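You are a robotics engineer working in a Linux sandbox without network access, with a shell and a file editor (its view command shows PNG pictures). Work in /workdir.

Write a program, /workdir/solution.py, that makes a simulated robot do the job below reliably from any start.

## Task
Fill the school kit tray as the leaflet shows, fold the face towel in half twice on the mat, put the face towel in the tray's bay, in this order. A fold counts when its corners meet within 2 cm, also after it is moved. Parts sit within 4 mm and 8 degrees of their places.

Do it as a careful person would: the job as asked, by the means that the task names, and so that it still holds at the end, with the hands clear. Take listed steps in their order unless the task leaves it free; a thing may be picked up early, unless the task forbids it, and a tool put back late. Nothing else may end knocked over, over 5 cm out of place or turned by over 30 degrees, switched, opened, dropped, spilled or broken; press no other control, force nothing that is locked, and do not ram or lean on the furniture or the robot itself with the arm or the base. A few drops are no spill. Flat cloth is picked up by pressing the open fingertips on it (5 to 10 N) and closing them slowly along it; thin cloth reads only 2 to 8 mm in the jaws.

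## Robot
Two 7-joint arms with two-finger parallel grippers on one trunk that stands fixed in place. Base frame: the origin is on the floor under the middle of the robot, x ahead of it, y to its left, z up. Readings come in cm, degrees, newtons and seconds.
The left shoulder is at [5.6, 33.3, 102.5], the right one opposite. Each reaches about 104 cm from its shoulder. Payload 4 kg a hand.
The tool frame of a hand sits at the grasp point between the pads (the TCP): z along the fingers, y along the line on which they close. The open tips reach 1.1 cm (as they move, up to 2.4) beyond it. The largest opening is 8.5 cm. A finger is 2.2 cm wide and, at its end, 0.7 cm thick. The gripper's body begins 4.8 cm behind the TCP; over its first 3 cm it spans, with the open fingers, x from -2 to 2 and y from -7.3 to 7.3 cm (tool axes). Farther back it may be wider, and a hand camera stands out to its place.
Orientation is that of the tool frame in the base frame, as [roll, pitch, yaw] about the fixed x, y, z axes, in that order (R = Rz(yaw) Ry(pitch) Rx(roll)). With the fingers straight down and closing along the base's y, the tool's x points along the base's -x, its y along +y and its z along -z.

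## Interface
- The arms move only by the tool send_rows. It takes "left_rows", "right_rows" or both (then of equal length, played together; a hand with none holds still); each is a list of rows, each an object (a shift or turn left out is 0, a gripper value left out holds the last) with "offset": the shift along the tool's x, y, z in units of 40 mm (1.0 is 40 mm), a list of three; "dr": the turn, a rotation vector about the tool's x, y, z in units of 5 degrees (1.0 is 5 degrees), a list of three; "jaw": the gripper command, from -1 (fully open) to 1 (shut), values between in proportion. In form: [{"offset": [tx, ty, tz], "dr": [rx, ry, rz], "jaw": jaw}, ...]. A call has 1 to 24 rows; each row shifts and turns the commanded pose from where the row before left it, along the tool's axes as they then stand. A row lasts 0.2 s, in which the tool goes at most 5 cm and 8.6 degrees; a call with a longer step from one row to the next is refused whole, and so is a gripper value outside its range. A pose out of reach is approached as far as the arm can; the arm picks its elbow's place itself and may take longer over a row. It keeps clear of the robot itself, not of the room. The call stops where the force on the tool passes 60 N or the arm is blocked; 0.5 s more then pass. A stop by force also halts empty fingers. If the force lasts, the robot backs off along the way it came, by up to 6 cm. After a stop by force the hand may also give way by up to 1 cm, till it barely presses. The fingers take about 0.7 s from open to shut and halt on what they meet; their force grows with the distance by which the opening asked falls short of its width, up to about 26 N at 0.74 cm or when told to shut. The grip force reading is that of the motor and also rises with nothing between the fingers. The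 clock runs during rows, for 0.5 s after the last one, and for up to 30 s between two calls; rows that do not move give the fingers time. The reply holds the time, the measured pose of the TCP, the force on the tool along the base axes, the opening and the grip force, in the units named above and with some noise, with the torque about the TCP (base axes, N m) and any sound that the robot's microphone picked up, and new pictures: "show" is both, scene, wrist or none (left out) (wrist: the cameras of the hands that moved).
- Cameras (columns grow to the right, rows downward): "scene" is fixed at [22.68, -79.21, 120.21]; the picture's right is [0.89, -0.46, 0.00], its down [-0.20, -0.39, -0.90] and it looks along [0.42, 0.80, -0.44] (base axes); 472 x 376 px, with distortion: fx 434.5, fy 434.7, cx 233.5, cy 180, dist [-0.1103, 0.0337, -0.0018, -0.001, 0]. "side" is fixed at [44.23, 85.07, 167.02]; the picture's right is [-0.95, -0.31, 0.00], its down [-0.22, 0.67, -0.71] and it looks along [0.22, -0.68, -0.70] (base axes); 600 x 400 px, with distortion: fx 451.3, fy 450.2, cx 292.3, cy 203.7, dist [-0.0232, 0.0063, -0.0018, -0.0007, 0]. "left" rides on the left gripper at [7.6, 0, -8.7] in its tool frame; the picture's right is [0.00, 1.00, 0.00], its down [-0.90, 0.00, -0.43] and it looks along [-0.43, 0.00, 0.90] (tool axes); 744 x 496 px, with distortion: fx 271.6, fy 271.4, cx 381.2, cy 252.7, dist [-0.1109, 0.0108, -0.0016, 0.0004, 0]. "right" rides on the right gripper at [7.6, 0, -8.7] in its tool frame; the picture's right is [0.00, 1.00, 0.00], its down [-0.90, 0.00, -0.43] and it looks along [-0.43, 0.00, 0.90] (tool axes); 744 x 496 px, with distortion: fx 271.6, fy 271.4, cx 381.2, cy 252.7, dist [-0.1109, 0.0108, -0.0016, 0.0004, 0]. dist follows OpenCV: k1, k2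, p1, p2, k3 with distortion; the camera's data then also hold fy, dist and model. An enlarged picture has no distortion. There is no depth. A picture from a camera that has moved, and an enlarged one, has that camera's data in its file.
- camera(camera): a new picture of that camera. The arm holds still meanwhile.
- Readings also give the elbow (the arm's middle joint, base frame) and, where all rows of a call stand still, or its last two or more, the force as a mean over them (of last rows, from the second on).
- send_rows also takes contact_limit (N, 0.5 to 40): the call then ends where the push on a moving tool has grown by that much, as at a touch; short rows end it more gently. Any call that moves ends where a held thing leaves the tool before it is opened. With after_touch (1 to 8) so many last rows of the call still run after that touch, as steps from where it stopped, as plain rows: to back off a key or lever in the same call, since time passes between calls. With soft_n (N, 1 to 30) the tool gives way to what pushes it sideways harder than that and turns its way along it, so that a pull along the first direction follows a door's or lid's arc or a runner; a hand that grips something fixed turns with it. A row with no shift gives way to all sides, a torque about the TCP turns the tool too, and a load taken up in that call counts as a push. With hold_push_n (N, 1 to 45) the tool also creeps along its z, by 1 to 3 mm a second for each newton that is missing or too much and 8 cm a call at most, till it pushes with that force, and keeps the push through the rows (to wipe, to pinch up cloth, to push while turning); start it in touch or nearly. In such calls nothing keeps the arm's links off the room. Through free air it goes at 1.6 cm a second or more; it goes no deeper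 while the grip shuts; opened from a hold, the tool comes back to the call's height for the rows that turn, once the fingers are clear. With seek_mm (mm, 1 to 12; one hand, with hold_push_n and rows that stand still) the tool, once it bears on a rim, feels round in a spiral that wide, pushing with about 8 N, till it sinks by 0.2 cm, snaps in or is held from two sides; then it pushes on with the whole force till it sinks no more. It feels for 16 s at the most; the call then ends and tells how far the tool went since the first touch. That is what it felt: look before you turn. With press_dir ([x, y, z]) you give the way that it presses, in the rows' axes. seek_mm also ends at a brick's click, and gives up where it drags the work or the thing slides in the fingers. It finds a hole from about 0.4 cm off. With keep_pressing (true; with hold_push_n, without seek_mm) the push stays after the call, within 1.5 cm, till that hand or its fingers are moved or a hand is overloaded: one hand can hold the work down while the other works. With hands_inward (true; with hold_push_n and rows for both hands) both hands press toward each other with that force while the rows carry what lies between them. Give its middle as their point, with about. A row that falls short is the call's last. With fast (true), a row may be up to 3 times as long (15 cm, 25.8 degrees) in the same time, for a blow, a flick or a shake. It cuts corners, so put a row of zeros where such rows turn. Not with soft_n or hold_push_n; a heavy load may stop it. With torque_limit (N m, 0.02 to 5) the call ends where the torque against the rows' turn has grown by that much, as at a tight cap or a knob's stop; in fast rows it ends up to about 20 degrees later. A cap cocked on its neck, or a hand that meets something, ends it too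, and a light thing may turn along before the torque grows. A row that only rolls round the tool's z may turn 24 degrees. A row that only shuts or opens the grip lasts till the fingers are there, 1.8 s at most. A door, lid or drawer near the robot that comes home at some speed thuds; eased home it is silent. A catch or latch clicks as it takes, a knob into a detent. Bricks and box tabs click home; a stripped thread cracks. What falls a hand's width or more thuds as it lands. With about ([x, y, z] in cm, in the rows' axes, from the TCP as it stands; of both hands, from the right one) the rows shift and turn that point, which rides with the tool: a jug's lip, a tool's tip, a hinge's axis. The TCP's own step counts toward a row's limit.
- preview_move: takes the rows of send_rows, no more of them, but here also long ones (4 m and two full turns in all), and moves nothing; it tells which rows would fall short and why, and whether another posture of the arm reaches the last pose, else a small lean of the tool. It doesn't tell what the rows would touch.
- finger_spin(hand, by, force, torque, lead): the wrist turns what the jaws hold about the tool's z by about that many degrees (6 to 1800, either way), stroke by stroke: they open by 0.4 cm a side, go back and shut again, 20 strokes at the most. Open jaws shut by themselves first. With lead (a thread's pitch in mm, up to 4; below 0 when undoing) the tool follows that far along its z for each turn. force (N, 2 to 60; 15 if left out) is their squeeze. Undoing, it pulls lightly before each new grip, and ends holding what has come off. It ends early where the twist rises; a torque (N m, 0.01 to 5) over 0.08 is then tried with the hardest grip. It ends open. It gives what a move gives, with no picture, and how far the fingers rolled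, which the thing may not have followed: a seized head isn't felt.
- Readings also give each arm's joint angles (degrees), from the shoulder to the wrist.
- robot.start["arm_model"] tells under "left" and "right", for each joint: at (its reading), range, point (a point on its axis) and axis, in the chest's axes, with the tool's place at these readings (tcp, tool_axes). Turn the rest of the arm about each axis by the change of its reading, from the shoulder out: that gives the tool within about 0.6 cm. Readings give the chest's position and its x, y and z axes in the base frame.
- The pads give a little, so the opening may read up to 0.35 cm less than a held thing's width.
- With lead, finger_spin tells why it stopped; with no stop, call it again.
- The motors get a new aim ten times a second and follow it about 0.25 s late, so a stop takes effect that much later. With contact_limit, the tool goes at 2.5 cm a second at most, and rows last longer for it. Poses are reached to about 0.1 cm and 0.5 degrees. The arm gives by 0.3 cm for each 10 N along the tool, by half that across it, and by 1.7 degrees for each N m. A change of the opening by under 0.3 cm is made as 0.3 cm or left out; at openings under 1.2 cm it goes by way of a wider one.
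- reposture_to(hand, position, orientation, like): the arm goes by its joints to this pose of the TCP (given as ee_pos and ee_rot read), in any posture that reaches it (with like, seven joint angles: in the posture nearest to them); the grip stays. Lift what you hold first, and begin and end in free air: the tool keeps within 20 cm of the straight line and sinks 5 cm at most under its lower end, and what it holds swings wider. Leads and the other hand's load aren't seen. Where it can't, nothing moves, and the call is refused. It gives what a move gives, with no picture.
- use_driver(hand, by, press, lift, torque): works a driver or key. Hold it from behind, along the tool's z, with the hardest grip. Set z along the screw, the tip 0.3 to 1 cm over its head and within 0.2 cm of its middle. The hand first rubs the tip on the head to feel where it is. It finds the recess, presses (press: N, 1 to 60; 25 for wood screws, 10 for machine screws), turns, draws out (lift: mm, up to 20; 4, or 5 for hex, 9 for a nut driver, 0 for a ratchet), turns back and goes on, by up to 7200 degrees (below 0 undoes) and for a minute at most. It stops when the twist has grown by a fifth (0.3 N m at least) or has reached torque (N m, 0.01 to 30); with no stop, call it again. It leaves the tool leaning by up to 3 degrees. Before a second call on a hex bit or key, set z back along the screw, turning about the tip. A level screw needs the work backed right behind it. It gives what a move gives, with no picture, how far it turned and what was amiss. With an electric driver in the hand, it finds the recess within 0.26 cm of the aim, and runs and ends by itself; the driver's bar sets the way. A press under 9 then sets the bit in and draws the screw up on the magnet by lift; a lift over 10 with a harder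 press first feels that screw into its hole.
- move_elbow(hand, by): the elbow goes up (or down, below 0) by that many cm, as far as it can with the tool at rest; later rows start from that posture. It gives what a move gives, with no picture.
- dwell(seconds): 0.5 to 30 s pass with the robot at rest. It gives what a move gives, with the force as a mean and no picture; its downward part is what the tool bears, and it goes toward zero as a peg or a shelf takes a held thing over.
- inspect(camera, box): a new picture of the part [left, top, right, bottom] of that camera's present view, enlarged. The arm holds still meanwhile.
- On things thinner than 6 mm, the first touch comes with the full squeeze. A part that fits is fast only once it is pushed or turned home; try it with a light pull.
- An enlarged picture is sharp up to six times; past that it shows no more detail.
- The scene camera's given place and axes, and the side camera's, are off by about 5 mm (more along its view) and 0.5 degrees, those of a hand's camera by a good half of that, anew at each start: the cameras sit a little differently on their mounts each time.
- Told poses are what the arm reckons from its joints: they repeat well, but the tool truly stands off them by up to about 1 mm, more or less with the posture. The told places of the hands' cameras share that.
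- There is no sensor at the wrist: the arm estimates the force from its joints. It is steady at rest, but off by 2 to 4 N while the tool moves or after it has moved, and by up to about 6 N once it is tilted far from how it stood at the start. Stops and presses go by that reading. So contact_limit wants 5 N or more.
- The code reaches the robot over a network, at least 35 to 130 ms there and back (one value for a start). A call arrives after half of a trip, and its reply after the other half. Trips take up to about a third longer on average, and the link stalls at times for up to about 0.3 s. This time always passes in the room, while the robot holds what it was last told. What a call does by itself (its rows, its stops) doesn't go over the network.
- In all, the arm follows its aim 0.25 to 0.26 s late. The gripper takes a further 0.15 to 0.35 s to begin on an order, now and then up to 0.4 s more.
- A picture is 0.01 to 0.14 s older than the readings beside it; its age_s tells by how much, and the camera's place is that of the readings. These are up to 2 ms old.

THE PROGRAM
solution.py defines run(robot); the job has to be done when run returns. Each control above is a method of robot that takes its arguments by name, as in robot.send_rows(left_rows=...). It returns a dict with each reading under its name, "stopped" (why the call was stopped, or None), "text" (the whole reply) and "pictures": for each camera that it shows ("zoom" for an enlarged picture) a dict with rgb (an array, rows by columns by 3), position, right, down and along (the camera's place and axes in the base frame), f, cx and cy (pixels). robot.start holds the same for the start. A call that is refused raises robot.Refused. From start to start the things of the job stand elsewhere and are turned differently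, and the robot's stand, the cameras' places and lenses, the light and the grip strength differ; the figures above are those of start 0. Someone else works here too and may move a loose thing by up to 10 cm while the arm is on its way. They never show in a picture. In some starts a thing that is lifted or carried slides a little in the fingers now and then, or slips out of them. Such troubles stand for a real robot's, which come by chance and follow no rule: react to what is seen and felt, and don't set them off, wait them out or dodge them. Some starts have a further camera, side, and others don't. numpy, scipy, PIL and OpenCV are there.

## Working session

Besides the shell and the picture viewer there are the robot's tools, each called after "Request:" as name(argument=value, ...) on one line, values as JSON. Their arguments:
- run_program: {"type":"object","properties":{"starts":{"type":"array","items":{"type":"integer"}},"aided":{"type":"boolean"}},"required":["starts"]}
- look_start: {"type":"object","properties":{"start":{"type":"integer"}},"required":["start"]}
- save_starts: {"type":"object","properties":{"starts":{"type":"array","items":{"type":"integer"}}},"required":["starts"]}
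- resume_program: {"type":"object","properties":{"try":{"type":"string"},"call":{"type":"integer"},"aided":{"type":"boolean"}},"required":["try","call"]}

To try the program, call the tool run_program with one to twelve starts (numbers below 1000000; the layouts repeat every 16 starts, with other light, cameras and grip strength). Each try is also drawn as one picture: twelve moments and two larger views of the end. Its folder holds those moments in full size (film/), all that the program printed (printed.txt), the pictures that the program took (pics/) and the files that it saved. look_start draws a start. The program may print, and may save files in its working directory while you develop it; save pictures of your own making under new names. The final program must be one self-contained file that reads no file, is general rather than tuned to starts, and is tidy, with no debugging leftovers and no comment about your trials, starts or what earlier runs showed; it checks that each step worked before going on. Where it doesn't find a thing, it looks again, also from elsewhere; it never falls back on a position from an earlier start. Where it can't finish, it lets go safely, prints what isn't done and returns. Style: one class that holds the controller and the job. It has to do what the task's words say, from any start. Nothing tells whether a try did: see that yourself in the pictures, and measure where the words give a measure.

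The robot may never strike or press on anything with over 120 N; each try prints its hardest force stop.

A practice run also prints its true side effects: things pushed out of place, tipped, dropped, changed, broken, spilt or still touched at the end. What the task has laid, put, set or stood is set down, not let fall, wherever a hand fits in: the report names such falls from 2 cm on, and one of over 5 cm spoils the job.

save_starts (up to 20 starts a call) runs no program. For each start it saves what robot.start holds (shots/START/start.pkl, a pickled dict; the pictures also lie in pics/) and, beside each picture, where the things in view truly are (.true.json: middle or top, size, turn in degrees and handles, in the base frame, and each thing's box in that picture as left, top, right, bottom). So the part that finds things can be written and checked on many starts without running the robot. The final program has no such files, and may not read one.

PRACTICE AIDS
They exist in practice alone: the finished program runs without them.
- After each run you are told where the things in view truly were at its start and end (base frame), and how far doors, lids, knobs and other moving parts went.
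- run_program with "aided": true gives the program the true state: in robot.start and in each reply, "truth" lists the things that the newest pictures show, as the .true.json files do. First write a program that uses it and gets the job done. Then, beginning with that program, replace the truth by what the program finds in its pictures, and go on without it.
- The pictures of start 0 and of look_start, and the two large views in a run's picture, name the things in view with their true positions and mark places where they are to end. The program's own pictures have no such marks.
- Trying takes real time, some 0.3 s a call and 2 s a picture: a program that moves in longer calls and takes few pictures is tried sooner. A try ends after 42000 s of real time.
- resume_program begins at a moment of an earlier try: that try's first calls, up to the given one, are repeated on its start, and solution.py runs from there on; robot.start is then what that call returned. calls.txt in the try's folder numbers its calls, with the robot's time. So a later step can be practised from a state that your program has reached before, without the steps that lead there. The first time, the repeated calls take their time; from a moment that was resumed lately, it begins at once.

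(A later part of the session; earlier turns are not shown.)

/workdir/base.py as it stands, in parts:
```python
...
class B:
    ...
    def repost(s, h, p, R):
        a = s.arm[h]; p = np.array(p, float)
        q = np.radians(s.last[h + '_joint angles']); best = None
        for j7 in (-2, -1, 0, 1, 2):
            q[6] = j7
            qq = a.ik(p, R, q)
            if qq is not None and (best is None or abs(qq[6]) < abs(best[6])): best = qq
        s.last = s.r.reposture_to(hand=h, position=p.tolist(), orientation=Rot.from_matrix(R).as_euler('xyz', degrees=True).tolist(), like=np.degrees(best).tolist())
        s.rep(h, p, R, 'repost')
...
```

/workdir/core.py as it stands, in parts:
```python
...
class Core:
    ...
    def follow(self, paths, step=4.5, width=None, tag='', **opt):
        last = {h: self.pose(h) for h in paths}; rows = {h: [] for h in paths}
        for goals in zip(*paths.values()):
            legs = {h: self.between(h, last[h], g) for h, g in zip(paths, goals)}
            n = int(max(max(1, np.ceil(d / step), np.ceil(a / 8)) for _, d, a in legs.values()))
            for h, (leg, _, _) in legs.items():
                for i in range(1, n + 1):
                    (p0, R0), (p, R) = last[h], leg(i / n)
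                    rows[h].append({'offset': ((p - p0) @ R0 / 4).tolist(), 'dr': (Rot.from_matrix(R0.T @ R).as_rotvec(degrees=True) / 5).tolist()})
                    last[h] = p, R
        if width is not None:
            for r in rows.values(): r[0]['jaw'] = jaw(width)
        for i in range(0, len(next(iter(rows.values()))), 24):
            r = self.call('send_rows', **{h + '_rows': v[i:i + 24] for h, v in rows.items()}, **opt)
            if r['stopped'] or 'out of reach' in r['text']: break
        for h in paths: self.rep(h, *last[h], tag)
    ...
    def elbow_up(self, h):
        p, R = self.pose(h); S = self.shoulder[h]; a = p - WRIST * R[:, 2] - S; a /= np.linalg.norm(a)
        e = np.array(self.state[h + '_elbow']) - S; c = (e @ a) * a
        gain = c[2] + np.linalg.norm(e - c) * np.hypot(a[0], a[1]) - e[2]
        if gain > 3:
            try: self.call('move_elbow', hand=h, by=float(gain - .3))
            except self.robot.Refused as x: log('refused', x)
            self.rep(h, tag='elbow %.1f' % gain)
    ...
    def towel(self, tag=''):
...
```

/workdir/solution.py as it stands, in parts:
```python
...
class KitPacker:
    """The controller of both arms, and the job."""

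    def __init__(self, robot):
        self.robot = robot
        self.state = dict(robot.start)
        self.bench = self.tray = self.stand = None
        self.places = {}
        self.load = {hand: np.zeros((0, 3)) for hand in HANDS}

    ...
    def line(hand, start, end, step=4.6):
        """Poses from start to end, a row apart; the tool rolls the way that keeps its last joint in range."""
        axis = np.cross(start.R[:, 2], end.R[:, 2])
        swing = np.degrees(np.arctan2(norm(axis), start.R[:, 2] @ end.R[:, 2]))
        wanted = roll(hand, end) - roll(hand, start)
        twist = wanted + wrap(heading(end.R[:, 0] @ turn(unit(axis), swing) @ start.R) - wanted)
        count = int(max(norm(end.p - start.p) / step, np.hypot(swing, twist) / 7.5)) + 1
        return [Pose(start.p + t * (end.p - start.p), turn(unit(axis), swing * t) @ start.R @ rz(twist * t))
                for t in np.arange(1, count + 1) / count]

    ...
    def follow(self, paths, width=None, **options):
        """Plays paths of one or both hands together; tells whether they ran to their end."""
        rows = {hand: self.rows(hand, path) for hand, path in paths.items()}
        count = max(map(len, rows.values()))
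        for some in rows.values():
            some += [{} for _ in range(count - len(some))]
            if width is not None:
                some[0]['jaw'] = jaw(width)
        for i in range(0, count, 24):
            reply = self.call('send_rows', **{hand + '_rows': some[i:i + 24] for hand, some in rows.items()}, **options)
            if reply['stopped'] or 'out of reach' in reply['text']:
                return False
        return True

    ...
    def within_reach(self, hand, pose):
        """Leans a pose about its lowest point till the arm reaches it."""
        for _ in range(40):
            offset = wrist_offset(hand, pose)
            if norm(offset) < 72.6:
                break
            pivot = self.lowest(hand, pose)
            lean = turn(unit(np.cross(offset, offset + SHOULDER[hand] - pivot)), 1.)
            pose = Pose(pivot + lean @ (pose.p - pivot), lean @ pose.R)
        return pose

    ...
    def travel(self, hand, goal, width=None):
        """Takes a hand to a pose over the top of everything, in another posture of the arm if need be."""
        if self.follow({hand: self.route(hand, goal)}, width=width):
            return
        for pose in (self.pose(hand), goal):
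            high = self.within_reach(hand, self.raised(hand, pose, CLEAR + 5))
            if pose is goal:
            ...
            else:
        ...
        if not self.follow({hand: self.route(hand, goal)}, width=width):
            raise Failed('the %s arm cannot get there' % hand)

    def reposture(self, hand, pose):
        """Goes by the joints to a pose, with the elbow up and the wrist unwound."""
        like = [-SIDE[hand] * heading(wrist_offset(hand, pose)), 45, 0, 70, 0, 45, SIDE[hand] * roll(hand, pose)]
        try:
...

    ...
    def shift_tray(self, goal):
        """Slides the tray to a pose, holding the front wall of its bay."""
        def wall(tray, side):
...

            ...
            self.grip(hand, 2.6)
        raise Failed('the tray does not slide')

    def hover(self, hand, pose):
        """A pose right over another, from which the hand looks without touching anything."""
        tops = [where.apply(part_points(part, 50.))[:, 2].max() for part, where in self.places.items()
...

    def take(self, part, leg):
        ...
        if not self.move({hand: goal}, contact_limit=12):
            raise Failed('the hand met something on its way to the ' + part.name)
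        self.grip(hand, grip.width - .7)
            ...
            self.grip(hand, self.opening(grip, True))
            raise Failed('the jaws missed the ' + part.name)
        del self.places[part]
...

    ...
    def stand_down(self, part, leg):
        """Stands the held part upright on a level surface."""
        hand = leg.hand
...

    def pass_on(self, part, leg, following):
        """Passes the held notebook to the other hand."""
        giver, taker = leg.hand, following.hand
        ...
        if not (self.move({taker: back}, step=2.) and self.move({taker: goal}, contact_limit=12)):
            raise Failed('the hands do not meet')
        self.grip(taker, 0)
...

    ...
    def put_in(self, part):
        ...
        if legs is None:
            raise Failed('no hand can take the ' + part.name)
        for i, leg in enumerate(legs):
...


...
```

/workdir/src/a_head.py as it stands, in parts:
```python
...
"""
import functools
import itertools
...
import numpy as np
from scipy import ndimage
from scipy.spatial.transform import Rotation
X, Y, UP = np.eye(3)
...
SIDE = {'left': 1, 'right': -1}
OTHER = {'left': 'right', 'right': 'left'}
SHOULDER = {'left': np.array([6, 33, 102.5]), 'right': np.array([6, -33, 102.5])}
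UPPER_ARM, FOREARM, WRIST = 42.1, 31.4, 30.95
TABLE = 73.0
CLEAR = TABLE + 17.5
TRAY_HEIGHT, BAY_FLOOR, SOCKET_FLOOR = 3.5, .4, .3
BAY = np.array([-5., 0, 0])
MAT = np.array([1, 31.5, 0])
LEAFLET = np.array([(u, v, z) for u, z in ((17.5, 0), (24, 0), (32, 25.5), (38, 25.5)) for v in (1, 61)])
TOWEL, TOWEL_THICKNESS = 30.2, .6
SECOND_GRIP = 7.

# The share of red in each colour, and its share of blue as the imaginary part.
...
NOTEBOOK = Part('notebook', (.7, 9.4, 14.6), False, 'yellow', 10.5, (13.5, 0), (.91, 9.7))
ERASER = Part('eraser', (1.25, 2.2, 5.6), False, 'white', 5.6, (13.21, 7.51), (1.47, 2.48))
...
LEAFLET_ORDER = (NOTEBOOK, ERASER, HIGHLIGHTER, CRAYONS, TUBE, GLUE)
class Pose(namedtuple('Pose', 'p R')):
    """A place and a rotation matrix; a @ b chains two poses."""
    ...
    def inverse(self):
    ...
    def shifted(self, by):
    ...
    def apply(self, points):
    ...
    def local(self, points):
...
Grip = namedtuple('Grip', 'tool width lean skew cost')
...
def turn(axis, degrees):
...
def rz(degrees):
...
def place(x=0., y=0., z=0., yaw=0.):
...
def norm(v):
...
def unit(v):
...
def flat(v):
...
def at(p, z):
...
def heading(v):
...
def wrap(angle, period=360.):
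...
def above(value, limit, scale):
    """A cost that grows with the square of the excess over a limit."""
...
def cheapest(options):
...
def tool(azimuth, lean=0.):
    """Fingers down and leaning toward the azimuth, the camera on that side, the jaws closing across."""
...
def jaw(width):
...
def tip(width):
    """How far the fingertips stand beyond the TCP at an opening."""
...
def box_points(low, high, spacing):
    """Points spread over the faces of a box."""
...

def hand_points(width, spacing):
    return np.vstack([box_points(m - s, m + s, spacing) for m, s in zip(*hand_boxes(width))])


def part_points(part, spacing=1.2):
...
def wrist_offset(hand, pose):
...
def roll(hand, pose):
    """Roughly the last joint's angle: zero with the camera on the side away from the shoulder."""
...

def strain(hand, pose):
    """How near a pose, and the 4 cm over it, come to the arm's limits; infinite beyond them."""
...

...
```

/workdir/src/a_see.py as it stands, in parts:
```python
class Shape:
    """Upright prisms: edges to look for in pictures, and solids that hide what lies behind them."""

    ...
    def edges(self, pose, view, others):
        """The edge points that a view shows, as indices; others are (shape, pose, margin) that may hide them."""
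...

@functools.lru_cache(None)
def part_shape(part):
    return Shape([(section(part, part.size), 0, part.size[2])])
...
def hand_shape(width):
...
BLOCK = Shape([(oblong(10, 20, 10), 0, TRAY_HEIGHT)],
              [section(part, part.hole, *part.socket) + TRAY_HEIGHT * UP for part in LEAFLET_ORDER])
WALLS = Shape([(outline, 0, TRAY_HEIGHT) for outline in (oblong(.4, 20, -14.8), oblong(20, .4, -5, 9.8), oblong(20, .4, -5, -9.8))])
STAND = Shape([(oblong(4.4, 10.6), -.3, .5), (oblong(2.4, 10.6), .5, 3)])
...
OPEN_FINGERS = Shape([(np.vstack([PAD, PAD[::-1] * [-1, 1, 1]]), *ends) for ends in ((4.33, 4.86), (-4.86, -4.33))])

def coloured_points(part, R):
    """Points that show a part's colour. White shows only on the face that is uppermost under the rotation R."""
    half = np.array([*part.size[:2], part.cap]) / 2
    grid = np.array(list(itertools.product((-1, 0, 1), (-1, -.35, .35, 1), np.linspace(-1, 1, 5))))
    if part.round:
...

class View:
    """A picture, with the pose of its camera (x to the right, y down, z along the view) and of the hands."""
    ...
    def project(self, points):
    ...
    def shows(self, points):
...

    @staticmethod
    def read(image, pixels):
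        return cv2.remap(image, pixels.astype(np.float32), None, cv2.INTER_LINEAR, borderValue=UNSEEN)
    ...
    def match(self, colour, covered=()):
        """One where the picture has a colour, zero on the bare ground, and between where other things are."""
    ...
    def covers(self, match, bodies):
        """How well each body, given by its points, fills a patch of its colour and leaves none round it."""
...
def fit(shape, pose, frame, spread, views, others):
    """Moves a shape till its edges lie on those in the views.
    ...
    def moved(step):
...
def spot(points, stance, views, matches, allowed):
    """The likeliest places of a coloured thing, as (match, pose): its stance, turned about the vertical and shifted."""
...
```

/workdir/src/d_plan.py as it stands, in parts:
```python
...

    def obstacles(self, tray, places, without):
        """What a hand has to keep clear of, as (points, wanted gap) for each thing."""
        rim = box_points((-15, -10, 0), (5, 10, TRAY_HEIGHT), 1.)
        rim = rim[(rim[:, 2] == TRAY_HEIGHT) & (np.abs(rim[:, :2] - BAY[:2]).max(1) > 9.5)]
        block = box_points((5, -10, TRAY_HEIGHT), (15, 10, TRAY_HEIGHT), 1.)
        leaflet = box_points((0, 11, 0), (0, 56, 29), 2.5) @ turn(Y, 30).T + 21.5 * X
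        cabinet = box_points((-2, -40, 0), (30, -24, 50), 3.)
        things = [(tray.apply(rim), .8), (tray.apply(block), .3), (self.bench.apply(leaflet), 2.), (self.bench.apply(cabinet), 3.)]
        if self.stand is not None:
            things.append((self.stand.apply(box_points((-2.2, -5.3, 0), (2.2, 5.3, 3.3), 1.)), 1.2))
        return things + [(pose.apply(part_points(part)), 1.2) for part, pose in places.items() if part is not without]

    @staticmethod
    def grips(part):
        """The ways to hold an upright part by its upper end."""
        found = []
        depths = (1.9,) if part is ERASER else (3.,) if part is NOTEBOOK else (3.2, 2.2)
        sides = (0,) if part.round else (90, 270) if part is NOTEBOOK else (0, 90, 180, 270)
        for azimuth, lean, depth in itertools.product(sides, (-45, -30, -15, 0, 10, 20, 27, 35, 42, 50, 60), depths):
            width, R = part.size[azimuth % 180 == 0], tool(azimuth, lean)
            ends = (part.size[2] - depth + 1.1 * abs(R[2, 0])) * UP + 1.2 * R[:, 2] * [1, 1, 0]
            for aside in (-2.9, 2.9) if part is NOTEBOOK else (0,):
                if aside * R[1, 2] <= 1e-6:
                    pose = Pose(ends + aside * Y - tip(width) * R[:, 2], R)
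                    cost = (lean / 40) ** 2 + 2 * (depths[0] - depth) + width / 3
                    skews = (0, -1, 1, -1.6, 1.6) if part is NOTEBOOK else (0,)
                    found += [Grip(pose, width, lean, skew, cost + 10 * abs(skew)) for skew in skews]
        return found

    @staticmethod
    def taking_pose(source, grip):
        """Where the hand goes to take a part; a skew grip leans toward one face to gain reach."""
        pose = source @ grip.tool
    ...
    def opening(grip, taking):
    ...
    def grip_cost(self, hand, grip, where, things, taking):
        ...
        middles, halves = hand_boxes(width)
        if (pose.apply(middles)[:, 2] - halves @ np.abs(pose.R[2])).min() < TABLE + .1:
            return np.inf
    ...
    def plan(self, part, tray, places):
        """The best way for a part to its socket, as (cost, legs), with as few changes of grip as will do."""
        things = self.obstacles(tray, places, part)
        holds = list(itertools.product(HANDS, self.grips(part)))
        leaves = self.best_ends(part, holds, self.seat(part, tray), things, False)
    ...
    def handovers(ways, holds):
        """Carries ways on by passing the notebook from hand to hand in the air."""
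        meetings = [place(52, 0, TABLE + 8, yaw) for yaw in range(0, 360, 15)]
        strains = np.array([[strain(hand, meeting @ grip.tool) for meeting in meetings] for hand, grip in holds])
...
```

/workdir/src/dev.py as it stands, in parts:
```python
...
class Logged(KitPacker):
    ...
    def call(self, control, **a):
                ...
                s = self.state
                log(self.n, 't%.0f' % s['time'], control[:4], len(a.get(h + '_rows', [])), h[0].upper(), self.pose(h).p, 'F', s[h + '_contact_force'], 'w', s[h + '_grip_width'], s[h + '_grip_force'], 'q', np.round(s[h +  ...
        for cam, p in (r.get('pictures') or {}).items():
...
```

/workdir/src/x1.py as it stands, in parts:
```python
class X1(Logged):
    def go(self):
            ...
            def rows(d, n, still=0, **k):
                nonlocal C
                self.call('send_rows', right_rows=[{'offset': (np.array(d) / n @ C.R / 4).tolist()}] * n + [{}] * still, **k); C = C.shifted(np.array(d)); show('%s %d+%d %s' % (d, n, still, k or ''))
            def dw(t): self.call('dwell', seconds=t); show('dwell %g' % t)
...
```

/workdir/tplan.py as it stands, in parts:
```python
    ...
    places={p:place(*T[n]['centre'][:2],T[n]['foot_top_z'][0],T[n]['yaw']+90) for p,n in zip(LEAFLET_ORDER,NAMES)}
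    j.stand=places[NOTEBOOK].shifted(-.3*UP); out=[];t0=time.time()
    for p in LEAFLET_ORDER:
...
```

```bash
cd /workdir; python - <<'E'
s=open('/workdir/src/a_head.py').read()
a=s.index("def strain(hand, pose):")
s=s[:a]+'''def joints(hand, pose):
    """Shoulder, elbow (as high as it goes), wrist and TCP."""
    offset = wrist_offset(hand, pose)
    span, along = norm(offset), unit(offset)
    ahead = np.clip((UPPER_ARM ** 2 + span ** 2 - FOREARM ** 2) / (2 * span), 0, UPPER_ARM)
    elbow = ahead * along + np.sqrt(UPPER_ARM ** 2 - ahead ** 2) * unit(UP - along[2] * along)
    return np.array([0 * UP, elbow, offset, pose.p - SHOULDER[hand]]) + SHOULDER[hand]


def strain(hand, pose):
    """How near a pose, and the 4 cm over it, come to the arm's limits; infinite beyond them."""
    offset = wrist_offset(hand, pose)
    span = norm(offset)
    if not 28 < span < 72.4 or norm(offset + 4 * UP) > 72.9:
        return np.inf
    _, elbow, wrist, _ = joints(hand, pose)
    bend, twist = np.degrees(np.arccos(unit(wrist - elbow) @ pose.R[:, 2])), abs(roll(hand, pose))
    if bend > 110 or twist > 150:
        return np.inf
    return above(span, 66, 3) + above(-span, -36, 3) + above(bend, 90, 10) + above(twist, 80, 35)


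def polyline(corners, step):
    """Points at even steps along a broken line, from the first step to its end."""
    corners = np.array(corners, float)
    run = np.r_[0, np.cumsum(norm(np.diff(corners[:, :3], axis=0)))]
    marks = np.linspace(0, run[-1], int(run[-1] / step) + 2)[1:]
    return np.stack([np.interp(marks, run, column) for column in corners.T], 1)


def angle_between(a, b):
    return np.degrees(Rotation.from_matrix(a.R.T @ b.R).magnitude())


class Failed(Exception):
    """A step did not work."""
'''
open('/workdir/src/a_head.py','w').write(s)
E
cat > src/b_move.py <<'E'


class KitPacker:
    """The controller of both arms, and the job."""

    def __init__(self, robot):
        self.robot = robot
        self.state = dict(robot.start)
        self.aim = {hand: self.pose(hand) for hand in HANDS}
        self.mount = {hand: self.pose(hand).inverse() @ camera_pose(robot.start['pictures'][hand]) for hand in HANDS}
        self.bench = self.tray = self.stand = None
        self.places, self.seated, self.held = {}, [], {}

    # ------------------------------------------------------------------ moving

    def call(self, control, **arguments):
        reply = getattr(self.robot, control)(**arguments)
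        self.state.update(reply)
        for hand in HANDS:
            if hand + '_rows' in arguments or arguments.get('hand') == hand:
                self.aim[hand] = self.pose(hand)
        if 'left the tool' in (reply.get('stopped') or ''):
            raise Failed('something slipped out of the fingers')
        return reply

    def pose(self, hand):
        return Pose(np.array(self.state[hand + '_ee_pos'], float),
                    Rotation.from_euler('xyz', self.state[hand + '_ee_rot'], degrees=True).as_matrix())

    def width(self, hand):
        return self.state[hand + '_grip_width']

    @staticmethod
    def line(hand, start, end, step=4.6, turning=7.5):
        """Poses from start to end, a row apart; the tool rolls the way that keeps its last joint in range."""
        axis = np.cross(start.R[:, 2], end.R[:, 2])
        swing = np.degrees(np.arctan2(norm(axis), start.R[:, 2] @ end.R[:, 2]))
        wanted = roll(hand, end) - roll(hand, start)
        twist = wanted + wrap(heading(end.R[:, 0] @ turn(unit(axis), swing) @ start.R) - wanted)
        count = int(max(norm(end.p - start.p) / step, np.hypot(swing, twist) / turning)) + 1
        return [Pose(start.p + t * (end.p - start.p), turn(unit(axis), swing * t) @ start.R @ rz(twist * t))
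                for t in np.arange(1, count + 1) / count]

    def rows(self, hand, path):
        rows, last = [], self.aim[hand]
        for pose in path:
            change = last.inverse() @ pose
            vector = Rotation.from_matrix(change.R).as_rotvec(degrees=True)
            count = int(max(norm(change.p) / 4.95, norm(vector) / 8.5)) + 1
            for i in range(count):
                offset = Rotation.from_rotvec(-vector * i / count, degrees=True).apply(change.p / count)
                rows.append({'offset': (offset / 4).tolist(), 'dr': (vector / count / 5).tolist()})
            last = pose
        return rows

    def follow(self, paths, width=None, **options):
        """Plays paths of one or both hands together; tells whether they ran to their end."""
        rows = {hand: self.rows(hand, path) for hand, path in paths.items()}
        count = max(map(len, rows.values()))
        for some in rows.values():
            some += [{} for _ in range(count - len(some))]
            if width is not None:
                some[0]['jaw'] = jaw(width)
        for i in range(0, count, 24):
            reply = self.call('send_rows', **{hand + '_rows': some[i:i + 24] for hand, some in rows.items()}, **options)
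            if reply['stopped'] or 'out of reach' in reply['text']:
                return False
        for hand, path in paths.items():  # friction stops the arm a little short of its aim
            self.aim[hand] = self.pose(hand).shifted(.6 * np.clip(path[-1].p - self.pose(hand).p, -.15, .15))
        return True

    def move(self, goals, step=4.6, **options):
        return self.follow({hand: self.line(hand, self.pose(hand), goal, step) for hand, goal in goals.items()}, **options)

    def rise(self, hand, by, step=1.2):
        self.move({hand: self.pose(hand).shifted(by * UP)}, step)

    def grip(self, hand, width):
        self.call('send_rows', **{hand + '_rows': [{'jaw': jaw(width)}]})

    def bulk(self, hand, spacing):
        """Points of a hand and what it holds, in the tool frame."""
        points = hand_points(self.width(hand), 2 * spacing)
        if hand not in self.held:
            return points
        part, grip = self.held[hand]
        return np.vstack([points, grip.tool.local(part_points(part, spacing))])

    def raised(self, hand, pose, level):
        return pose.shifted(max(0., level - pose.apply(self.bulk(hand, 50.))[:, 2].min()) * UP)

    def within_reach(self, hand, pose):
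        """Leans a pose about its lowest point till the arm reaches it."""
        bulk = self.bulk(hand, 50.)
        for _ in range(40):
            offset = wrist_offset(hand, pose)
            if norm(offset) < 72.6:
                break
            pivot = min(pose.apply(bulk), key=lambda point: point[2])
            lean = turn(unit(np.cross(offset, offset + SHOULDER[hand] - pivot)), 1.)
            pose = Pose(pivot + lean @ (pose.p - pivot), lean @ pose.R)
        return pose

    def lifts(self, hand, path):
        """How far each pose of a path has to rise: an empty hand passes over everything, a load as low as is safe."""
        if hand not in self.held:
            bulk = self.bulk(hand, 50.)
            return np.array([max(0., CLEAR - pose.apply(bulk)[:, 2].min()) for pose in path])
        tops = np.vstack([points for points, _ in self.obstacles(self.tray, self.places, None)[1:]])
        tree, bulk, lifts = spatial.cKDTree(tops[:, :2]), self.bulk(hand, 1.5), []
        for pose in path:
            points = pose.apply(bulk)
            margin = min(4., 1.3 + .2 * min(norm((pose.p - end.p)[:2]) for end in (path[0], path[-1])))
            pairs = spatial.cKDTree(points[:, :2]).sparse_distance_matrix(tree, margin, output_type='ndarray')
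            lifts.append(np.r_[0, TABLE + 3.5 - points[:, 2], tops[pairs['j'], 2] + 2 - points[pairs['i'], 2]].max())
        return ndimage.maximum_filter1d(lifts, 5)

    def route(self, hand, goal):
        """A path straight up, across above what is on the bench, and straight down to the goal."""
        start = self.pose(hand)
        level = [start] + self.line(hand, start, goal, 1.5 if hand in self.held else 2.3, 3.75)
        across = [pose.shifted(lift * UP) for pose, lift in zip(level, self.lifts(hand, level))]
        path = self.line(hand, start, across[0], 3.) + across[::2] + across[-1:] * 2 + self.line(hand, across[-1], goal, 3.)
        return [self.within_reach(hand, pose) for pose in path[:-1]] + [goal]

    def travel(self, hand, goal, width=None):
        """Takes a hand to a pose over the top of everything, in another posture of the arm if need be."""
        if self.follow({hand: self.route(hand, goal)}, width=width):
            return
        self.move({hand: self.within_reach(hand, self.raised(hand, self.pose(hand), CLEAR + 5))})
        self.reposture(hand, self.within_reach(hand, self.raised(hand, goal, CLEAR + 5)))
        if not self.follow({hand: self.route(hand, goal)}, width=width):
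            raise Failed('the %s arm cannot get there' % hand)

    def reposture(self, hand, pose):
        """Goes by the joints to a pose, with the elbow up and the wrist unwound."""
        like = [-SIDE[hand] * heading(wrist_offset(hand, pose)), 45, 0, 70, 0, 45, SIDE[hand] * roll(hand, pose)]
        with contextlib.suppress(self.robot.Refused):
            self.call('reposture_to', hand=hand, position=pose.p.tolist(), like=[float(angle) for angle in like],
                      orientation=Rotation.from_matrix(pose.R).as_euler('xyz', degrees=True).tolist())

    def elbow_up(self, hand):
        gain = joints(hand, self.pose(hand))[1, 2] - self.state[hand + '_elbow'][2]
        if gain > 5:
            with contextlib.suppress(self.robot.Refused):
                self.call('move_elbow', hand=hand, by=float(gain - .5))

    def park(self, hand):
        rest = Pose(np.array([43, 52 * SIDE[hand], 100.]), tool(0, 10))
        if norm(self.pose(hand).p - rest.p) > 2:
            self.travel(hand, rest)
            self.elbow_up(hand)
E
python - <<'E'
s=open('/workdir/src/a_head.py').read()
s=s.replace("import functools","import contextlib\nimport functools").replace("from scipy import ndimage","from scipy import ndimage, spatial")
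s=s.replace("def hand_points(width, spacing):","@functools.lru_cache(None)\ndef hand_points(width, spacing):")
open('/workdir/src/a_head.py','w').write(s)
s=open('/workdir/src/a_see.py').read()
s=s.replace('''class View:''','''def camera_pose(picture):
    axes = np.array([picture['right'], picture['down'], picture['along']]).T
    return Pose(np.array(picture['position'], float), Rotation.from_matrix(axes).as_matrix())


class View:''')
open('/workdir/src/a_see.py','w').write(s)

s=open('/workdir/src/d_plan.py').read()
a=s.index("    def obstacles"); b=s.index("    @staticmethod\n    def taking_pose")
s=s[:a]+'''    def obstacles(self, tray, places, without):
        """What a hand has to keep clear of, as (points, wanted gap) for each thing; the cabinet comes first."""
        rim = box_points((-15, -10, TRAY_HEIGHT), (5, 10, TRAY_HEIGHT), 1.)
        rim = rim[np.abs(rim[:, :2] - BAY[:2]).max(1) > 9.5]
        block = box_points((5, -10, TRAY_HEIGHT), (15, 10, TRAY_HEIGHT), 1.)
        leaflet = box_points((0, 1, 0), (0, 61, 29), 2.5) @ turn(Y, 30).T + LEAFLET[0, 0] * X
        cabinet = box_points((-2, -40, 0), (30, -24, 50), 3.)
        things = [(self.bench.apply(cabinet), 3.), (self.bench.apply(leaflet), 1.5), (tray.apply(rim), .8), (tray.apply(block), .3)]
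        if self.stand:
            things.append((self.stand.apply(box_points((-2.2, -5.3, 0), (2.2, 5.3, 3), 1.)), 1.2))
        return things + [(pose.apply(part_points(part)), 1.2) for part, pose in places.items() if part is not without]

    @staticmethod
    def grips(part, lying):
        """The ways to hold a part by its upper end; for one that lies, also with the fingertips short of its far side."""
        found = []
        depths = (1.9,) if part is ERASER else (3.,) if part is NOTEBOOK else (3.2, 2.2)
        sides = (0,) if part.round else (90, 270) if part is NOTEBOOK else (0, 90, 180, 270)
        for azimuth, lean, depth in itertools.product(sides, (-45, -30, -15, 0, 10, 20, 27, 35, 42, 50, 60), depths):
            width, breadth, R = part.size[azimuth % 180 == 0], part.size[azimuth % 180 > 0], tool(azimuth, lean)
            sine, cosine = abs(R[2, 0]), abs(R[2, 2])
            beyond = min(1.2 * sine, breadth / 2 - .15 - 1.1 * cosine) if lying and abs(lean) > 40 else 1.2 * sine
            ends = (part.size[2] - depth + 1.1 * sine) * UP + beyond * flat(R[:, 2])
            for aside in (-2.9, 2.9) if part is NOTEBOOK else (0,):
                if aside * R[1, 2] <= 1e-6:
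                    pose = Pose(ends + aside * Y - tip(width) * R[:, 2], R)
                    cost = (lean / 40) ** 2 + 2 * (depths[0] - depth) + width / 3
                    skews = (0, -1, 1, -1.6, 1.6) if part is NOTEBOOK else (0,)
                    found += [Grip(pose, width, lean, skew, cost + 10 * abs(skew)) for skew in skews]
        return found

'''+s[b:]
s=s.replace("holds = list(itertools.product(HANDS, self.grips(part)))","holds = list(itertools.product(HANDS, self.grips(part, places[part].R[2, 2] < .7)))")
s=s.replace("""        if (pose.apply(middles)[:, 2] - halves @ np.abs(pose.R[2])).min() < TABLE + .1:""","""        ground = where.apply(part_points(grip.part, 50.))[:, 2].min()
        if (pose.apply(middles)[:, 2] - halves @ np.abs(pose.R[2])).min() < ground:""") if 0 else s
s=s.replace('''    @staticmethod
    def handovers(ways, holds):''','''    def handovers(self, ways, holds):''').replace("meetings = [place(52, 0, TABLE + 8, yaw) for yaw in range(0, 360, 15)]","meetings = [self.bench @ place(-8, v, 6, yaw) for v in (22, 32) for yaw in range(0, 360, 15)]")
s=s.replace("< TABLE + .1:","< TABLE + .05:")
open('/workdir/src/d_plan.py','w').write(s)
E
cat > src/c_see.py <<'E'

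    # ------------------------------------------------------------------ seeing

    def view(self, hand, pose, picture=None):
        """What a hand's camera shows from a pose of that hand."""
        poses = {hand: pose, OTHER[hand]: self.pose(OTHER[hand])}
        hands = [(hand_shape(round(self.width(each), 1)), poses[each], .03) for each in HANDS]
        return View(picture or self.robot.start['pictures'][hand], pose @ self.mount[hand], hands)

    def look(self, hand, points=None):
        """A picture from a hand's camera at rest: all of its view, or enlarged round some points."""
        self.call('dwell', seconds=.5)
        pose = self.pose(hand)
        if points is None:
            return self.view(hand, pose, self.call('camera', camera=hand)['pictures'][hand])
        wide = self.view(hand, pose)
        pixels = np.clip(wide.project(points), 0, wide.size)
        half = wide.size / 2 * np.clip(((np.ptp(pixels, axis=0) + 24) / wide.size).max(), .17, .9)
        middle = np.clip((pixels.min(0) + pixels.max(0)) / 2, half, wide.size - half)
        box = np.r_[middle - half, middle + half].astype(int).tolist()
        return self.view(hand, pose, self.call('inspect', camera=hand, box=box)['pictures']['zoom'])

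    def calibrate(self, hand):
        """Finds how a camera sits on its hand, from the open fingers against the towel."""
        for u in (-2, 4, -8):
            over = self.bench.apply([u, MAT[1], 24])
            self.travel(hand, self.within_reach(hand, Pose(over, tool(heading(over - SHOULDER[hand]), 33))), width=8.5)
            view = self.look(hand, (self.pose(hand) @ FINGERS_FRAME).apply(OPEN_FINGERS.points))
            view.hands, fingers = [], self.pose(hand) @ FINGERS_FRAME
            seen, support = fit(OPEN_FINGERS, fingers, view.pose, (.25, .25, .5, .1, .1, .3), [view], [])
            if support > .55:
                self.mount[hand] = FINGERS_FRAME @ seen.inverse() @ view.pose
                return
        raise Failed('the %s camera does not see its fingers' % hand)

    def in_sight(self, without):
        """The things that may hide a part, or the tray, as (shape, pose, margin)."""
        things = [(part_shape(part), pose, .15) for part, pose in self.places.items() if part is not without]
        things += [(part_shape(part), self.pose(hand) @ grip.tool.inverse(), .3)
                   for hand, (part, grip) in self.held.items() if part is not without]
        things += [(STAND, self.stand, .15)] if self.stand else []
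        return things + ([(BLOCK, self.tray, .05), (WALLS, self.tray, .1)] if without else [])

    def fit_tray(self, guess, view, spread=(.4, .4, .15, .2, .2, 1.5)):
        return fit(BLOCK, guess, guess @ BLOCK_TOP, spread, [view], self.in_sight(None))

    def set_tray(self, pose):
        top = pose @ BLOCK_TOP
        self.tray = place(*top.p[:2], TABLE + TRAY_HEIGHT, heading(top.R[:, 0])) @ BLOCK_TOP.inverse()
        self.places.update({part: self.seat(part) for part in self.seated})

    def locate_tray(self, views):
        """Searches pictures for the tray; tells whether it is in one."""
        points = box_points((-14.8, -9.8, .2), (14.8, 9.8, 3.3), 5.)
        guesses = spot(points, place(z=TABLE), views, [view.match('teal') for view in views], lambda p: p[:, 0] > 20)
        fits = [self.fit_tray(guess @ place(yaw=yaw), view, (.8, .8, .3, .2, .2, 3))
                for _, guess in guesses[:2] for yaw in (0, 180) for view in views if view.shows(guess.p)]
        pose, support = max(fits, key=lambda found: found[1], default=(None, 0))
        if support > .5:
            self.set_tray(pose)
        return support > .5

    def measure_tray(self, hand):
        """Brings the tray's pose up to date from where a hand stands."""
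        for _ in range(2):
            pose, support = self.fit_tray(self.tray, self.look(hand, self.tray.apply(BLOCK.points)))
            if support > .55:
                return self.set_tray(pose)
            self.locate_tray([self.look(hand)])
        raise Failed('the tray is not to be seen')

    def ground(self, point):
        """The height on which a thing would lie at a point."""
        u, v, _ = self.tray.local(point)
        if abs(u) < 15 and abs(v) < 10:
            return TABLE + (TRAY_HEIGHT if u > 5 else BAY_FLOOR)
        return TABLE + TOWEL_THICKNESS * (np.abs(self.bench.local(point) - MAT)[:2].max() < TOWEL / 2)

    def on_table(self, points):
        u, v, _ = self.bench.local(points).T
        return (u > -27) & (v > -15) & (v < 103) & (u < np.where((v > 1) & (v < 61), 19, 43))

    def fit_part(self, part, guess, views, spread):
        """Fits a part that stands or lies; the notebook stands in its stand."""
        others = self.in_sight(part) + [(STAND, guess, .3)] * int(part is NOTEBOOK and guess.R[2, 2] > .9)
        return fit(part_shape(part), guess, Pose(guess.apply(part.size[2] / 2 * UP), np.eye(3)), spread, views, others)

    def locate(self, part, views, stances):
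        """Searches pictures for a part in some stances; returns (how sure, pose)."""
        covered = [self.bench.apply(LEAFLET)]
        covered += [pose.apply(part_points(other, 50.) * 1.05) for other, pose in self.places.items() if other is not part]
        matches = [view.match(part.colour, covered if part.colour == 'white' else []) for view in views]

        def tried(guess):
            pose, support = self.fit_part(part, guess, views, (.5, .5, .15, .5, .5, 10))
            body = pose.apply(coloured_points(part, pose.R))[None]
            cover = [view.covers(match, body)[0] for view, match in zip(views, matches)]
            return support * min(1, max(cover) / .7) * np.clip(min(cover) / .25, 0, 1), pose

        found = [(0., None)]
        for stance in stances:
            points = coloured_points(part, stance.R)
            for _, guess in spot(points, stance.shifted((TABLE + .3) * UP), views, matches, self.on_table):
                middle = guess.apply(points.mean(0))
                guess = guess.shifted(0 if part is NOTEBOOK and stance.R[2, 2] else (self.ground(middle) - TABLE - .3) * UP)
                found.append(tried(guess))
                if part.cap < part.size[2] and not stance.R[2, 2]:
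                    found.append(tried(place(*middle[:2], 0, 180) @ guess.shifted(-at(middle, 0))))
        best = max(found, key=lambda option: option[0])
        return max(best, tried(best[1]), key=lambda option: option[0]) if best[0] else best

    def survey(self, parts, near, stances):
        """Looks for parts from above, first near a point and then farther off, till all are found."""
        spots = [self.bench @ Pose(np.array([u, v, 25.]), tool(0, 32))
                 for u, v in ((-16, -5), (-5, 8), (-16, 24), (-5, 40), (-16, 56), (-5, 76), (-16, 86), (4, 66))]
        views = []
        for part in parts:
            self.places.pop(part, None)
        for pose in sorted(spots, key=lambda pose: norm((pose.p + 9 * self.bench.R[:, 0] - near)[:2])):
            hand = min((hand for hand in HANDS if hand not in self.held), key=lambda hand: norm(wrist_offset(hand, pose)))
            self.park(OTHER[hand])
            self.travel(hand, self.within_reach(hand, pose), width=8.5)
            views.append(self.look(hand))
            for part in [part for part in parts if part not in self.places and len(views) > 1]:
                sure, where = self.locate(part, views[-3:], stances(part))
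                if sure > .52:
                    self.places[part] = where
            if all(part in self.places for part in parts):
                return
        raise Failed('not found: ' + ', '.join(part.name for part in parts if part not in self.places))

    def find_loose_parts(self, parts):
        """Finds parts that stand on the bench; the notebook's cover faces the robot."""
        self.stand = None if NOTEBOOK in parts else self.stand
        self.survey(sorted(parts, key=lambda part: part is ERASER), self.bench.apply([0, 65, 0]), lambda part: [place()])
        if NOTEBOOK in parts:
            self.stand = self.places[NOTEBOOK] = max((self.places[NOTEBOOK] @ place(yaw=yaw) for yaw in (0, 180)),
                                                     key=lambda pose: pose.R[:, 0] @ self.bench.R[:, 0])

    def watch(self, hand):
        """Takes the idle hand to where its camera sees, from the side, what the other hand holds."""
        worker = self.pose(OTHER[hand])
        part, grip = self.held[OTHER[hand]]
        where = worker @ grip.tool.inverse()
        arm = joints(OTHER[hand], worker)
        arm[1] = self.state[OTHER[hand] + '_elbow']
        arm, options = polyline(arm, 5.), []
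        furniture = np.vstack([points for points, _ in self.obstacles(self.tray, {}, None)[:2]])
        for azimuth, distance, aside, lean in itertools.product(range(-135, 136, 15), (32, 42, 54, 68), (-35, 0, 35), (35, 55)):
            along = rz(azimuth)[:, 0]
            pose = Pose(at(where.p - distance * along, CLEAR + 3), tool(azimuth + aside, lean))
            cost = strain(hand, pose) + 8 * (1 - abs(along @ worker.R[:, 1])) + distance / 10
            if cost < np.inf and self.view(hand, pose).shows(where.apply([[0, 0, -5], [0, 0, 7]])).all():
                own = polyline(joints(hand, pose), 5.)
                cost += above(-norm(own[:, None] - arm).min(), -26, 3) + above(-norm(own[:, None] - furniture).min(), -16, 2)
                options.append((cost + above(-own[6:, 0].min(), -25, 3), pose))
        shape, best = part_shape(part), []
        for cost, pose in sorted(options, key=lambda option: option[0])[:25]:
            shown = shape.points[shape.edges(where, self.view(hand, pose), self.in_sight(part))]
            best.append((cost + 10 / (1 + (shown[:, 2] < .1).sum() / 3), pose))
        if best:
            self.travel(hand, cheapest(best)[1], width=8.5)

    def measure_held(self, hand, at_tray):
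        """Measures how a part sits in the fingers; at the tray, returns the tray's pose as that hand sees it."""
        part, grip = self.held[hand]
        if self.width(hand) < grip.width - .5:
            raise Failed('the %s is no longer in the fingers' % part.name)
        points = (self.pose(hand) @ grip.tool.inverse()).apply(part_points(part, 50.))
        points = np.vstack([points, self.tray.apply(BLOCK.points)]) if at_tray else np.vstack([points - 2 * UP, points])
        own, side = self.look(hand, points), self.look(OTHER[hand], points)
        tray = None
        if at_tray:
            tray, support = self.fit_tray(self.tray, own)
            if support < .45:
                raise Failed('the tray is not where it was')
            self.set_tray(tray)
            seen, support = fit(BLOCK, tray, side.pose, (.1, .1, .1, .25, .25, .25), [side], self.in_sight(None))
            side.pose = tray @ seen.inverse() @ side.pose if support > .35 else side.pose
        pose = self.pose(hand)
        for doubt in (1, 3):
            where, support = fit(part_shape(part), pose @ grip.tool.inverse(), pose.shifted(pose.R[:, 2]),
                                 (.35 * doubt, .07, .35 * doubt, .5, 4 * doubt, .5), [own, side], self.in_sight(part))
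            if support > .5:
                self.held[hand] = part, grip._replace(tool=where.inverse() @ pose)
                return tray
        raise Failed('the %s does not sit in the fingers as it should' % part.name)
E
python - <<'E'
s=open('/workdir/src/a_see.py').read()
s=s.replace("WALLS = ","BLOCK_TOP = place(10, 0, TRAY_HEIGHT)\nWALLS = ").replace("\n\n\ndef coloured_points","\nFINGERS_FRAME = Pose(np.zeros(3), turn(X, 90))\n\n\ndef stances(part):\n"+'''    """The ways in which a part rests on a level."""
    on_face, on_side = Pose(part.size[0] / 2 * UP, turn(Y, 90).round()), Pose(part.size[1] / 2 * UP, turn(X, 90).round())
    return [on_face] if part is NOTEBOOK else [place(), on_face] + [on_side] * (not part.round)


def coloured_points''')
open('/workdir/src/a_see.py','w').write(s)
E
cat > src/e_parts.py <<'E'

    # ------------------------------------------------------------------ filling the tray

    def find_bench(self):
        """Finds the tray, whose first place gives the bench its frame, and calibrates the cameras over it."""
        for azimuth in (0, 40, -40):
            self.move({hand: Pose(np.array([46, 28 * SIDE[hand], 107.]), tool(azimuth, 25)) for hand in HANDS}, width=8.5)
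            if self.locate_tray([self.look(hand) for hand in HANDS]):
                break
        else:
            raise Failed('the tray is not to be seen')
        self.bench = self.tray
        for hand in ('right', 'left'):
            self.park(OTHER[hand])
            self.calibrate(hand)
        self.measure_tray('left')
        self.bench = self.tray

    def shift_tray(self, goal):
        """Slides the tray to a pose, holding the front wall of its bay."""
        def wall(tray, side):
            return tray @ Pose(np.array([-14.8, 0, 1.4 + tip(0)]), tool(90 * side))

        _, (hand, side) = cheapest((strain(hand, wall(self.tray, side)) + strain(hand, wall(goal, side)), (hand, side))
                                   for hand in HANDS for side in (-1, 1))
        self.park(OTHER[hand])
        for _ in range(4):
            self.travel(hand, wall(self.tray, side).shifted(14 * UP), width=2.6)
            self.measure_tray(hand)
            if norm(self.tray.p - goal.p) < 1.5 and angle_between(self.tray, goal) < 5:
                return
            self.travel(hand, wall(self.tray, side).shifted(3 * UP))
            if not self.move({hand: wall(self.tray, side)}, contact_limit=12):
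                continue
            self.grip(hand, 0)
            if self.width(hand) > .1:
                self.follow({hand: self.line(hand, self.pose(hand), wall(goal, side), .7, 1.5)})
                self.set_tray(goal)
            self.grip(hand, 2.6)
        raise Failed('the tray does not slide')

    def hover(self, hand, pose):
        """A pose right over another, from which the hand looks without touching anything."""
        tops = [where.apply(part_points(part, 50.))[:, 2].max() for part, where in self.places.items()
                if norm((where.p - pose.p)[:2]) < 20]
        return self.within_reach(hand, self.raised(hand, pose.shifted(2 * UP), max(tops + [TABLE + 8]) + 1.5))

    def check_bench(self, hand):
        """Makes sure that the loose parts in a hand's view are still where they were seen."""
        view = self.look(hand)
        for part, pose in self.places.items():
            shape = part_shape(part)
            if part not in self.seated and len(shape.edges(pose, view, self.in_sight(part))) > len(shape.points) / 5 \
                    and norm((pose.p - self.pose(hand).p)[:2]) < 20 \
                    and self.fit_part(part, pose, [view], (.25, .25, .1, .5, .5, 3))[1] < .25:
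                raise Moved(part)

    def take(self, part, leg):
        """Looks at a part from close by, takes it and lifts it off."""
        hand, grip = leg.hand, leg.grip
        likeness = self.places[part].inverse() @ leg.source
        self.travel(hand, self.hover(hand, self.taking_pose(leg.source, grip)), width=self.opening(grip, True))
        self.check_bench(hand)
        view = self.look(hand, self.places[part].apply(part_points(part, 50.) * [1.6, 1.2, 1]))
        tilt = .3 if self.places[part].R[2, 2] > .99 else 2
        where, support = self.fit_part(part, self.places[part], [view], (.3, .3, .08, tilt, tilt, .1 if part.round and tilt < 1 else 4))
        if support < .45:
            raise Moved(part)
        self.places[part] = where
        goal, here = self.taking_pose(where @ likeness, grip), self.pose(hand)
        level = self.within_reach(hand, Pose(at(goal.p, here.p[2]), goal.R))
        self.follow({hand: self.line(hand, here, level, 1.) + self.line(hand, level, goal.shifted(3.6 * UP), 2.)})
        if not self.move({hand: goal}, .5, contact_limit=12) and norm(self.pose(hand).p - goal.p) > .5:
            self.rise(hand, 4)
            raise Failed('the hand met something on its way to the ' + part.name)
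        self.grip(hand, grip.width - .7)
        if abs(self.width(hand) - grip.width + .15) > .45:
            self.grip(hand, self.opening(grip, True))
            self.rise(hand, 4)
            raise Failed('the jaws missed the ' + part.name)
        del self.places[part]
        self.held[hand] = part, grip
        self.rise(hand, 4 if part is NOTEBOOK else 1.5, .8)

    def holding(self, hand, where):
        """The pose of a hand that puts the part that it holds at a pose."""
        return where @ self.held[hand][1].tool

    def let_go(self, hand):
        part, grip = self.held.pop(hand)
        self.places[part] = self.pose(hand) @ grip.tool.inverse()
        self.grip(hand, self.opening(grip, False))
        self.rise(hand, 3.6)

    def stand_down(self, hand, where):
        """Stands the held part upright on a level surface."""
        self.travel(hand, self.holding(hand, where).shifted(4 * UP))
        self.watch(OTHER[hand])
        self.measure_held(hand, False)
        self.move({hand: self.holding(hand, where).shifted(.8 * UP)}, 1.)
        self.move({hand: self.holding(hand, where)}, .2, contact_limit=8)
        self.let_go(hand)

    def pass_on(self, giver, where, grip):
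        """Passes the held notebook to the other hand."""
        taker = OTHER[giver]
        self.travel(giver, self.holding(giver, where))
        self.watch(taker)
        self.measure_held(giver, False)
        self.move({giver: self.holding(giver, where)}, 1.)
        goal = where @ grip.tool
        back = goal.shifted(-6 * goal.R[:, 2])
        self.travel(taker, back.shifted(-8 * SIDE[giver] * Y), width=3.)
        if not (self.move({taker: back}, 2.) and self.move({taker: goal}, contact_limit=12)):
            self.move({taker: back}, 2.)
            raise Failed('the hands do not meet')
        self.grip(taker, 0)
        if self.width(taker) < .25:
            self.grip(taker, 3.)
            self.move({taker: back}, 2.)
            raise Failed('the jaws missed the notebook')
        self.held[taker] = self.held.pop(giver)[0], grip
        self.grip(giver, 3.)
        here = self.pose(giver)
        clear = here.shifted(-6 * here.R[:, 2])
        self.follow({giver: self.line(giver, here, clear, 1.5) + self.line(giver, clear, clear.shifted(8 * SIDE[giver] * Y))})

    def insert(self, hand, likeness):
        """Lowers the held part into its socket, and sees that it has entered before it goes all the way."""
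        part, depth = self.held[hand][0], TRAY_HEIGHT - SOCKET_FLOOR

        def over(tray, height, aside=(0, 0)):
            return self.holding(hand, self.seat(part, tray) @ place(*aside, height) @ likeness)

        self.travel(hand, over(self.tray, depth + 2.5))
        self.watch(OTHER[hand])
        for aside in ((0, 0), (0, 0), (.1, 0), (-.1, 0), (0, .12), (0, -.12)):
            tray = self.measure_held(hand, True)
            self.move({hand: over(tray, depth + 1.2, aside)}, 1.)
            self.move({hand: over(tray, depth + .4, aside)}, .4)
            self.move({hand: over(tray, depth - .9, aside)}, .2, contact_limit=8)
            tray = self.measure_held(hand, True)
            foot = self.seat(part, tray).inverse() @ self.pose(hand) @ self.held[hand][1].tool.inverse()
            if foot.apply(part_points(part, 50.))[:, 2].min() < depth - .5 and foot.R[2, 2] > np.cos(np.radians(4)):
                self.move({hand: over(tray, .1)}, .4, contact_limit=10)
                self.let_go(hand)
                return self.check_seat(part, OTHER[hand])
            self.rise(hand, 2.5)
        raise Failed('the %s does not enter its socket' % part.name)

    def check_seat(self, part, hand):
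        """Looks whether a part stands on the floor of its socket."""
        seat = self.seat(part)
        view = self.look(hand, np.vstack([seat.apply(part_points(part, 50.)), self.tray.apply(BLOCK.points)]))
        seat = self.seat(part, self.fit_tray(self.tray, view)[0])
        where, support = fit(part_shape(part), seat, seat @ place(z=2.), (.08, .08, .5, 2, 2, 1), [view], self.in_sight(part))
        if support < .4 or seat.local(where.p)[2] > .4:
            raise Failed('the %s does not sit in its socket' % part.name)
        self.seated.append(part)
        self.set_tray(self.tray)

    def put_in(self, part):
        _, legs = self.plan(part, self.tray, self.places)
        if legs is None:
            raise Failed('no hand can take the ' + part.name)
        for leg, following in zip(legs, legs[1:] + [None]):
            self.park(OTHER[leg.hand])
            if leg.hand not in self.held:
                self.take(part, leg)
            if following is None:
                self.insert(leg.hand, self.seat(part).inverse() @ leg.target)
            elif part is NOTEBOOK:
                self.pass_on(leg.hand, leg.target, following.grip)
            else:
                self.stand_down(leg.hand, leg.target)

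    def empty_hands(self):
        """Sets down in the bay whatever a hand still holds; returns where it has gone."""
        last = None
        for hand, (part, grip) in list(self.held.items()):
            if self.width(hand) > grip.width - .5:
                with contextlib.suppress(Failed):
                    self.park(OTHER[hand])
                    pose = self.pose(hand)
                    where = pose @ grip.tool.inverse()
                    self.travel(hand, pose.shifted(self.tray.apply(BAY + 4.5 * UP) - where.p))
                    self.move({hand: self.pose(hand).shifted(-4.5 * UP)}, .3, contact_limit=6)
            last = self.pose(hand).p
            self.let_go(hand)
        return last

    def fill_tray(self):
        self.find_loose_parts(LEAFLET_ORDER)
        self.shift_tray(self.bench @ place(-PULL))
        for part in LEAFLET_ORDER:
            for tries_left in range(5, -1, -1):
                try:
                    self.put_in(part)
                    break
                except Failed as trouble:
                    if not tries_left:
                        raise
                    self.recover(part, trouble)
        self.shift_tray(self.bench)

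    def recover(self, part, trouble):
        """Finds anew what a failed step has moved."""
        near = self.empty_hands()
        part = trouble.part if isinstance(trouble, Moved) else part
        if part is NOTEBOOK and near is None:
            self.find_loose_parts([part])
        else:
            self.survey([part], self.places[part].p if near is None else near, stances)
E
python - <<'E'
s=open('/workdir/src/a_head.py').read()
s+='''

class Moved(Failed):
    """A part is not where it was seen."""

    def __init__(self, part):
        super().__init__('the %s is not where it was' % part.name)
        self.part = part
'''
s=s.replace("SECOND_GRIP = 7.\n","PULL = 11.  # how far the tray is drawn toward the robot while it is filled\nSECOND_GRIP = 7.\n")
open('/workdir/src/a_head.py','w').write(s)
E
sed -i 's/^exec(open(.src\/a_head.py.).read()+.class Job/exec(open("src\/a_head.py").read()+'"'"'class Job/; s/j.stand=places\[NOTEBOOK\].shifted(-.3\*UP)/j.stand=places[NOTEBOOK]/' tplan.py; (python tplan.py 11 0 1 2 3 4 5 6 7 > /tmp/p1 &) ; python tplan.py 11 8 9 10 11 12 13 14 15; sleep 5; cat /tmp/p1
```

```text
8 no 11 L-45/74+R20/89 | er 11 L35/270+R10/270 | hi 7 R35/45 | cr 3 R27/0 | pe 10 L27/-59+R0/0 | gl 3 R27/59 7s
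9 no 5 L10/-45 | er 8 L0/45+L20/-45 | hi 16 L42/45 | cr 2 L27/-45 | pe 3 L27/45 | gl 11 L20/30_ 3s
10 no 14 L-45/74+R20/270 | er 26 L0/135+R42/270T | hi 10 L35/-59+R10/75 | cr 11 L35/-60+R0/0 | pe 3 R27/45 | gl 1 R10/59 8s
11 no 11 L-45/74+R20/89 | er 15 L20/-45+R-15/89 | hi 9 L27/-59+R10/75 | cr 11 L27/-60+R0/0 | pe 10 L27/-59+R0/0 | gl 2 R27/59 8s
12 no 11 L60/-60+R0/89 | er 12 L27/-75+R10/270 | hi 8 R35/45 | cr 5 R27/270 | pe 9 R42/45 | gl 2 R27/59 8s
13 no 10 L-45/74+R20/89 | er 12 L27/270+R10/270 | hi 9 L20/-59+R10/75 | cr 6 L35/0 | pe 9 L35/-45_ | gl 2 R27/59 7s
14 no 10 L-45/74+R20/89 | er 12 L20/-60+R10/270 | hi 9 L20/-59+R10/75 | cr 3 R27/270 | pe 9 L35/-45_ | gl 5 R35/59 7s
15 no 11 L-45/74+R20/89 | er 11 R27/29+R10/270 | hi 9 L27/-59+R10/75 | cr 4 R27/0 | pe 10 L27/-59+R0/0 | gl 4 R27/59 7s
0 no 11 L60/-60+R0/270 | er 12 L27/-59+R-15/89 | hi 5 R20/45 | cr 10 L27/-60+R0/0 | pe 1 R20/45 | gl 9 R42/59 9s
1 no 20 R50/89+L60/-60+R0/270 | er 19 L-15/105+R27/270T | hi 10 L35/-59+R10/75 | cr 11 L35/-60+R0/0 | pe 2 R20/45 | gl 6 R35/59 8s
2 no 1 L20/-45 | er 13 L20/255+L20/-45 | hi 16 L42/45 | cr 2 L27/-45 | pe 3 L27/45 | gl 12 L20/30_ 3s
3 no 25 L60/-60s-1+R0/89 | er 12 L27/-59+R-15/89 | hi 4 R20/45 | cr 3 R27/270 | pe 1 R20/45 | gl 6 R35/59 5s
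4 no 12 L60/-60+R0/89 | er 13 L20/-59+R-15/89 | hi 9 L20/-59+R10/75 | cr 6 L35/0 | pe 7 R35/0 | gl 9 L20/-59+R10/59 8s
5 no 13 L-45/89+R0/89 | er 16 L-15/75+R10/270 | hi 9 L10/-45+R10/75 | cr 4 L27/270 | pe 6 L27/-45_ | gl 9 L10/-45+R10/59 8s
6 no 1 L20/-45 | er 1 L20/-45 | hi 16 L42/45 | cr 2 L27/-45 | pe 3 L27/45 | gl 12 L20/30_ 3s
7 no 1 L20/-45 | er 7 L20/-45 | hi 16 L42/45 | cr 3 L27/-45 | pe 3 L27/45 | gl 13 R42/60 3s
```

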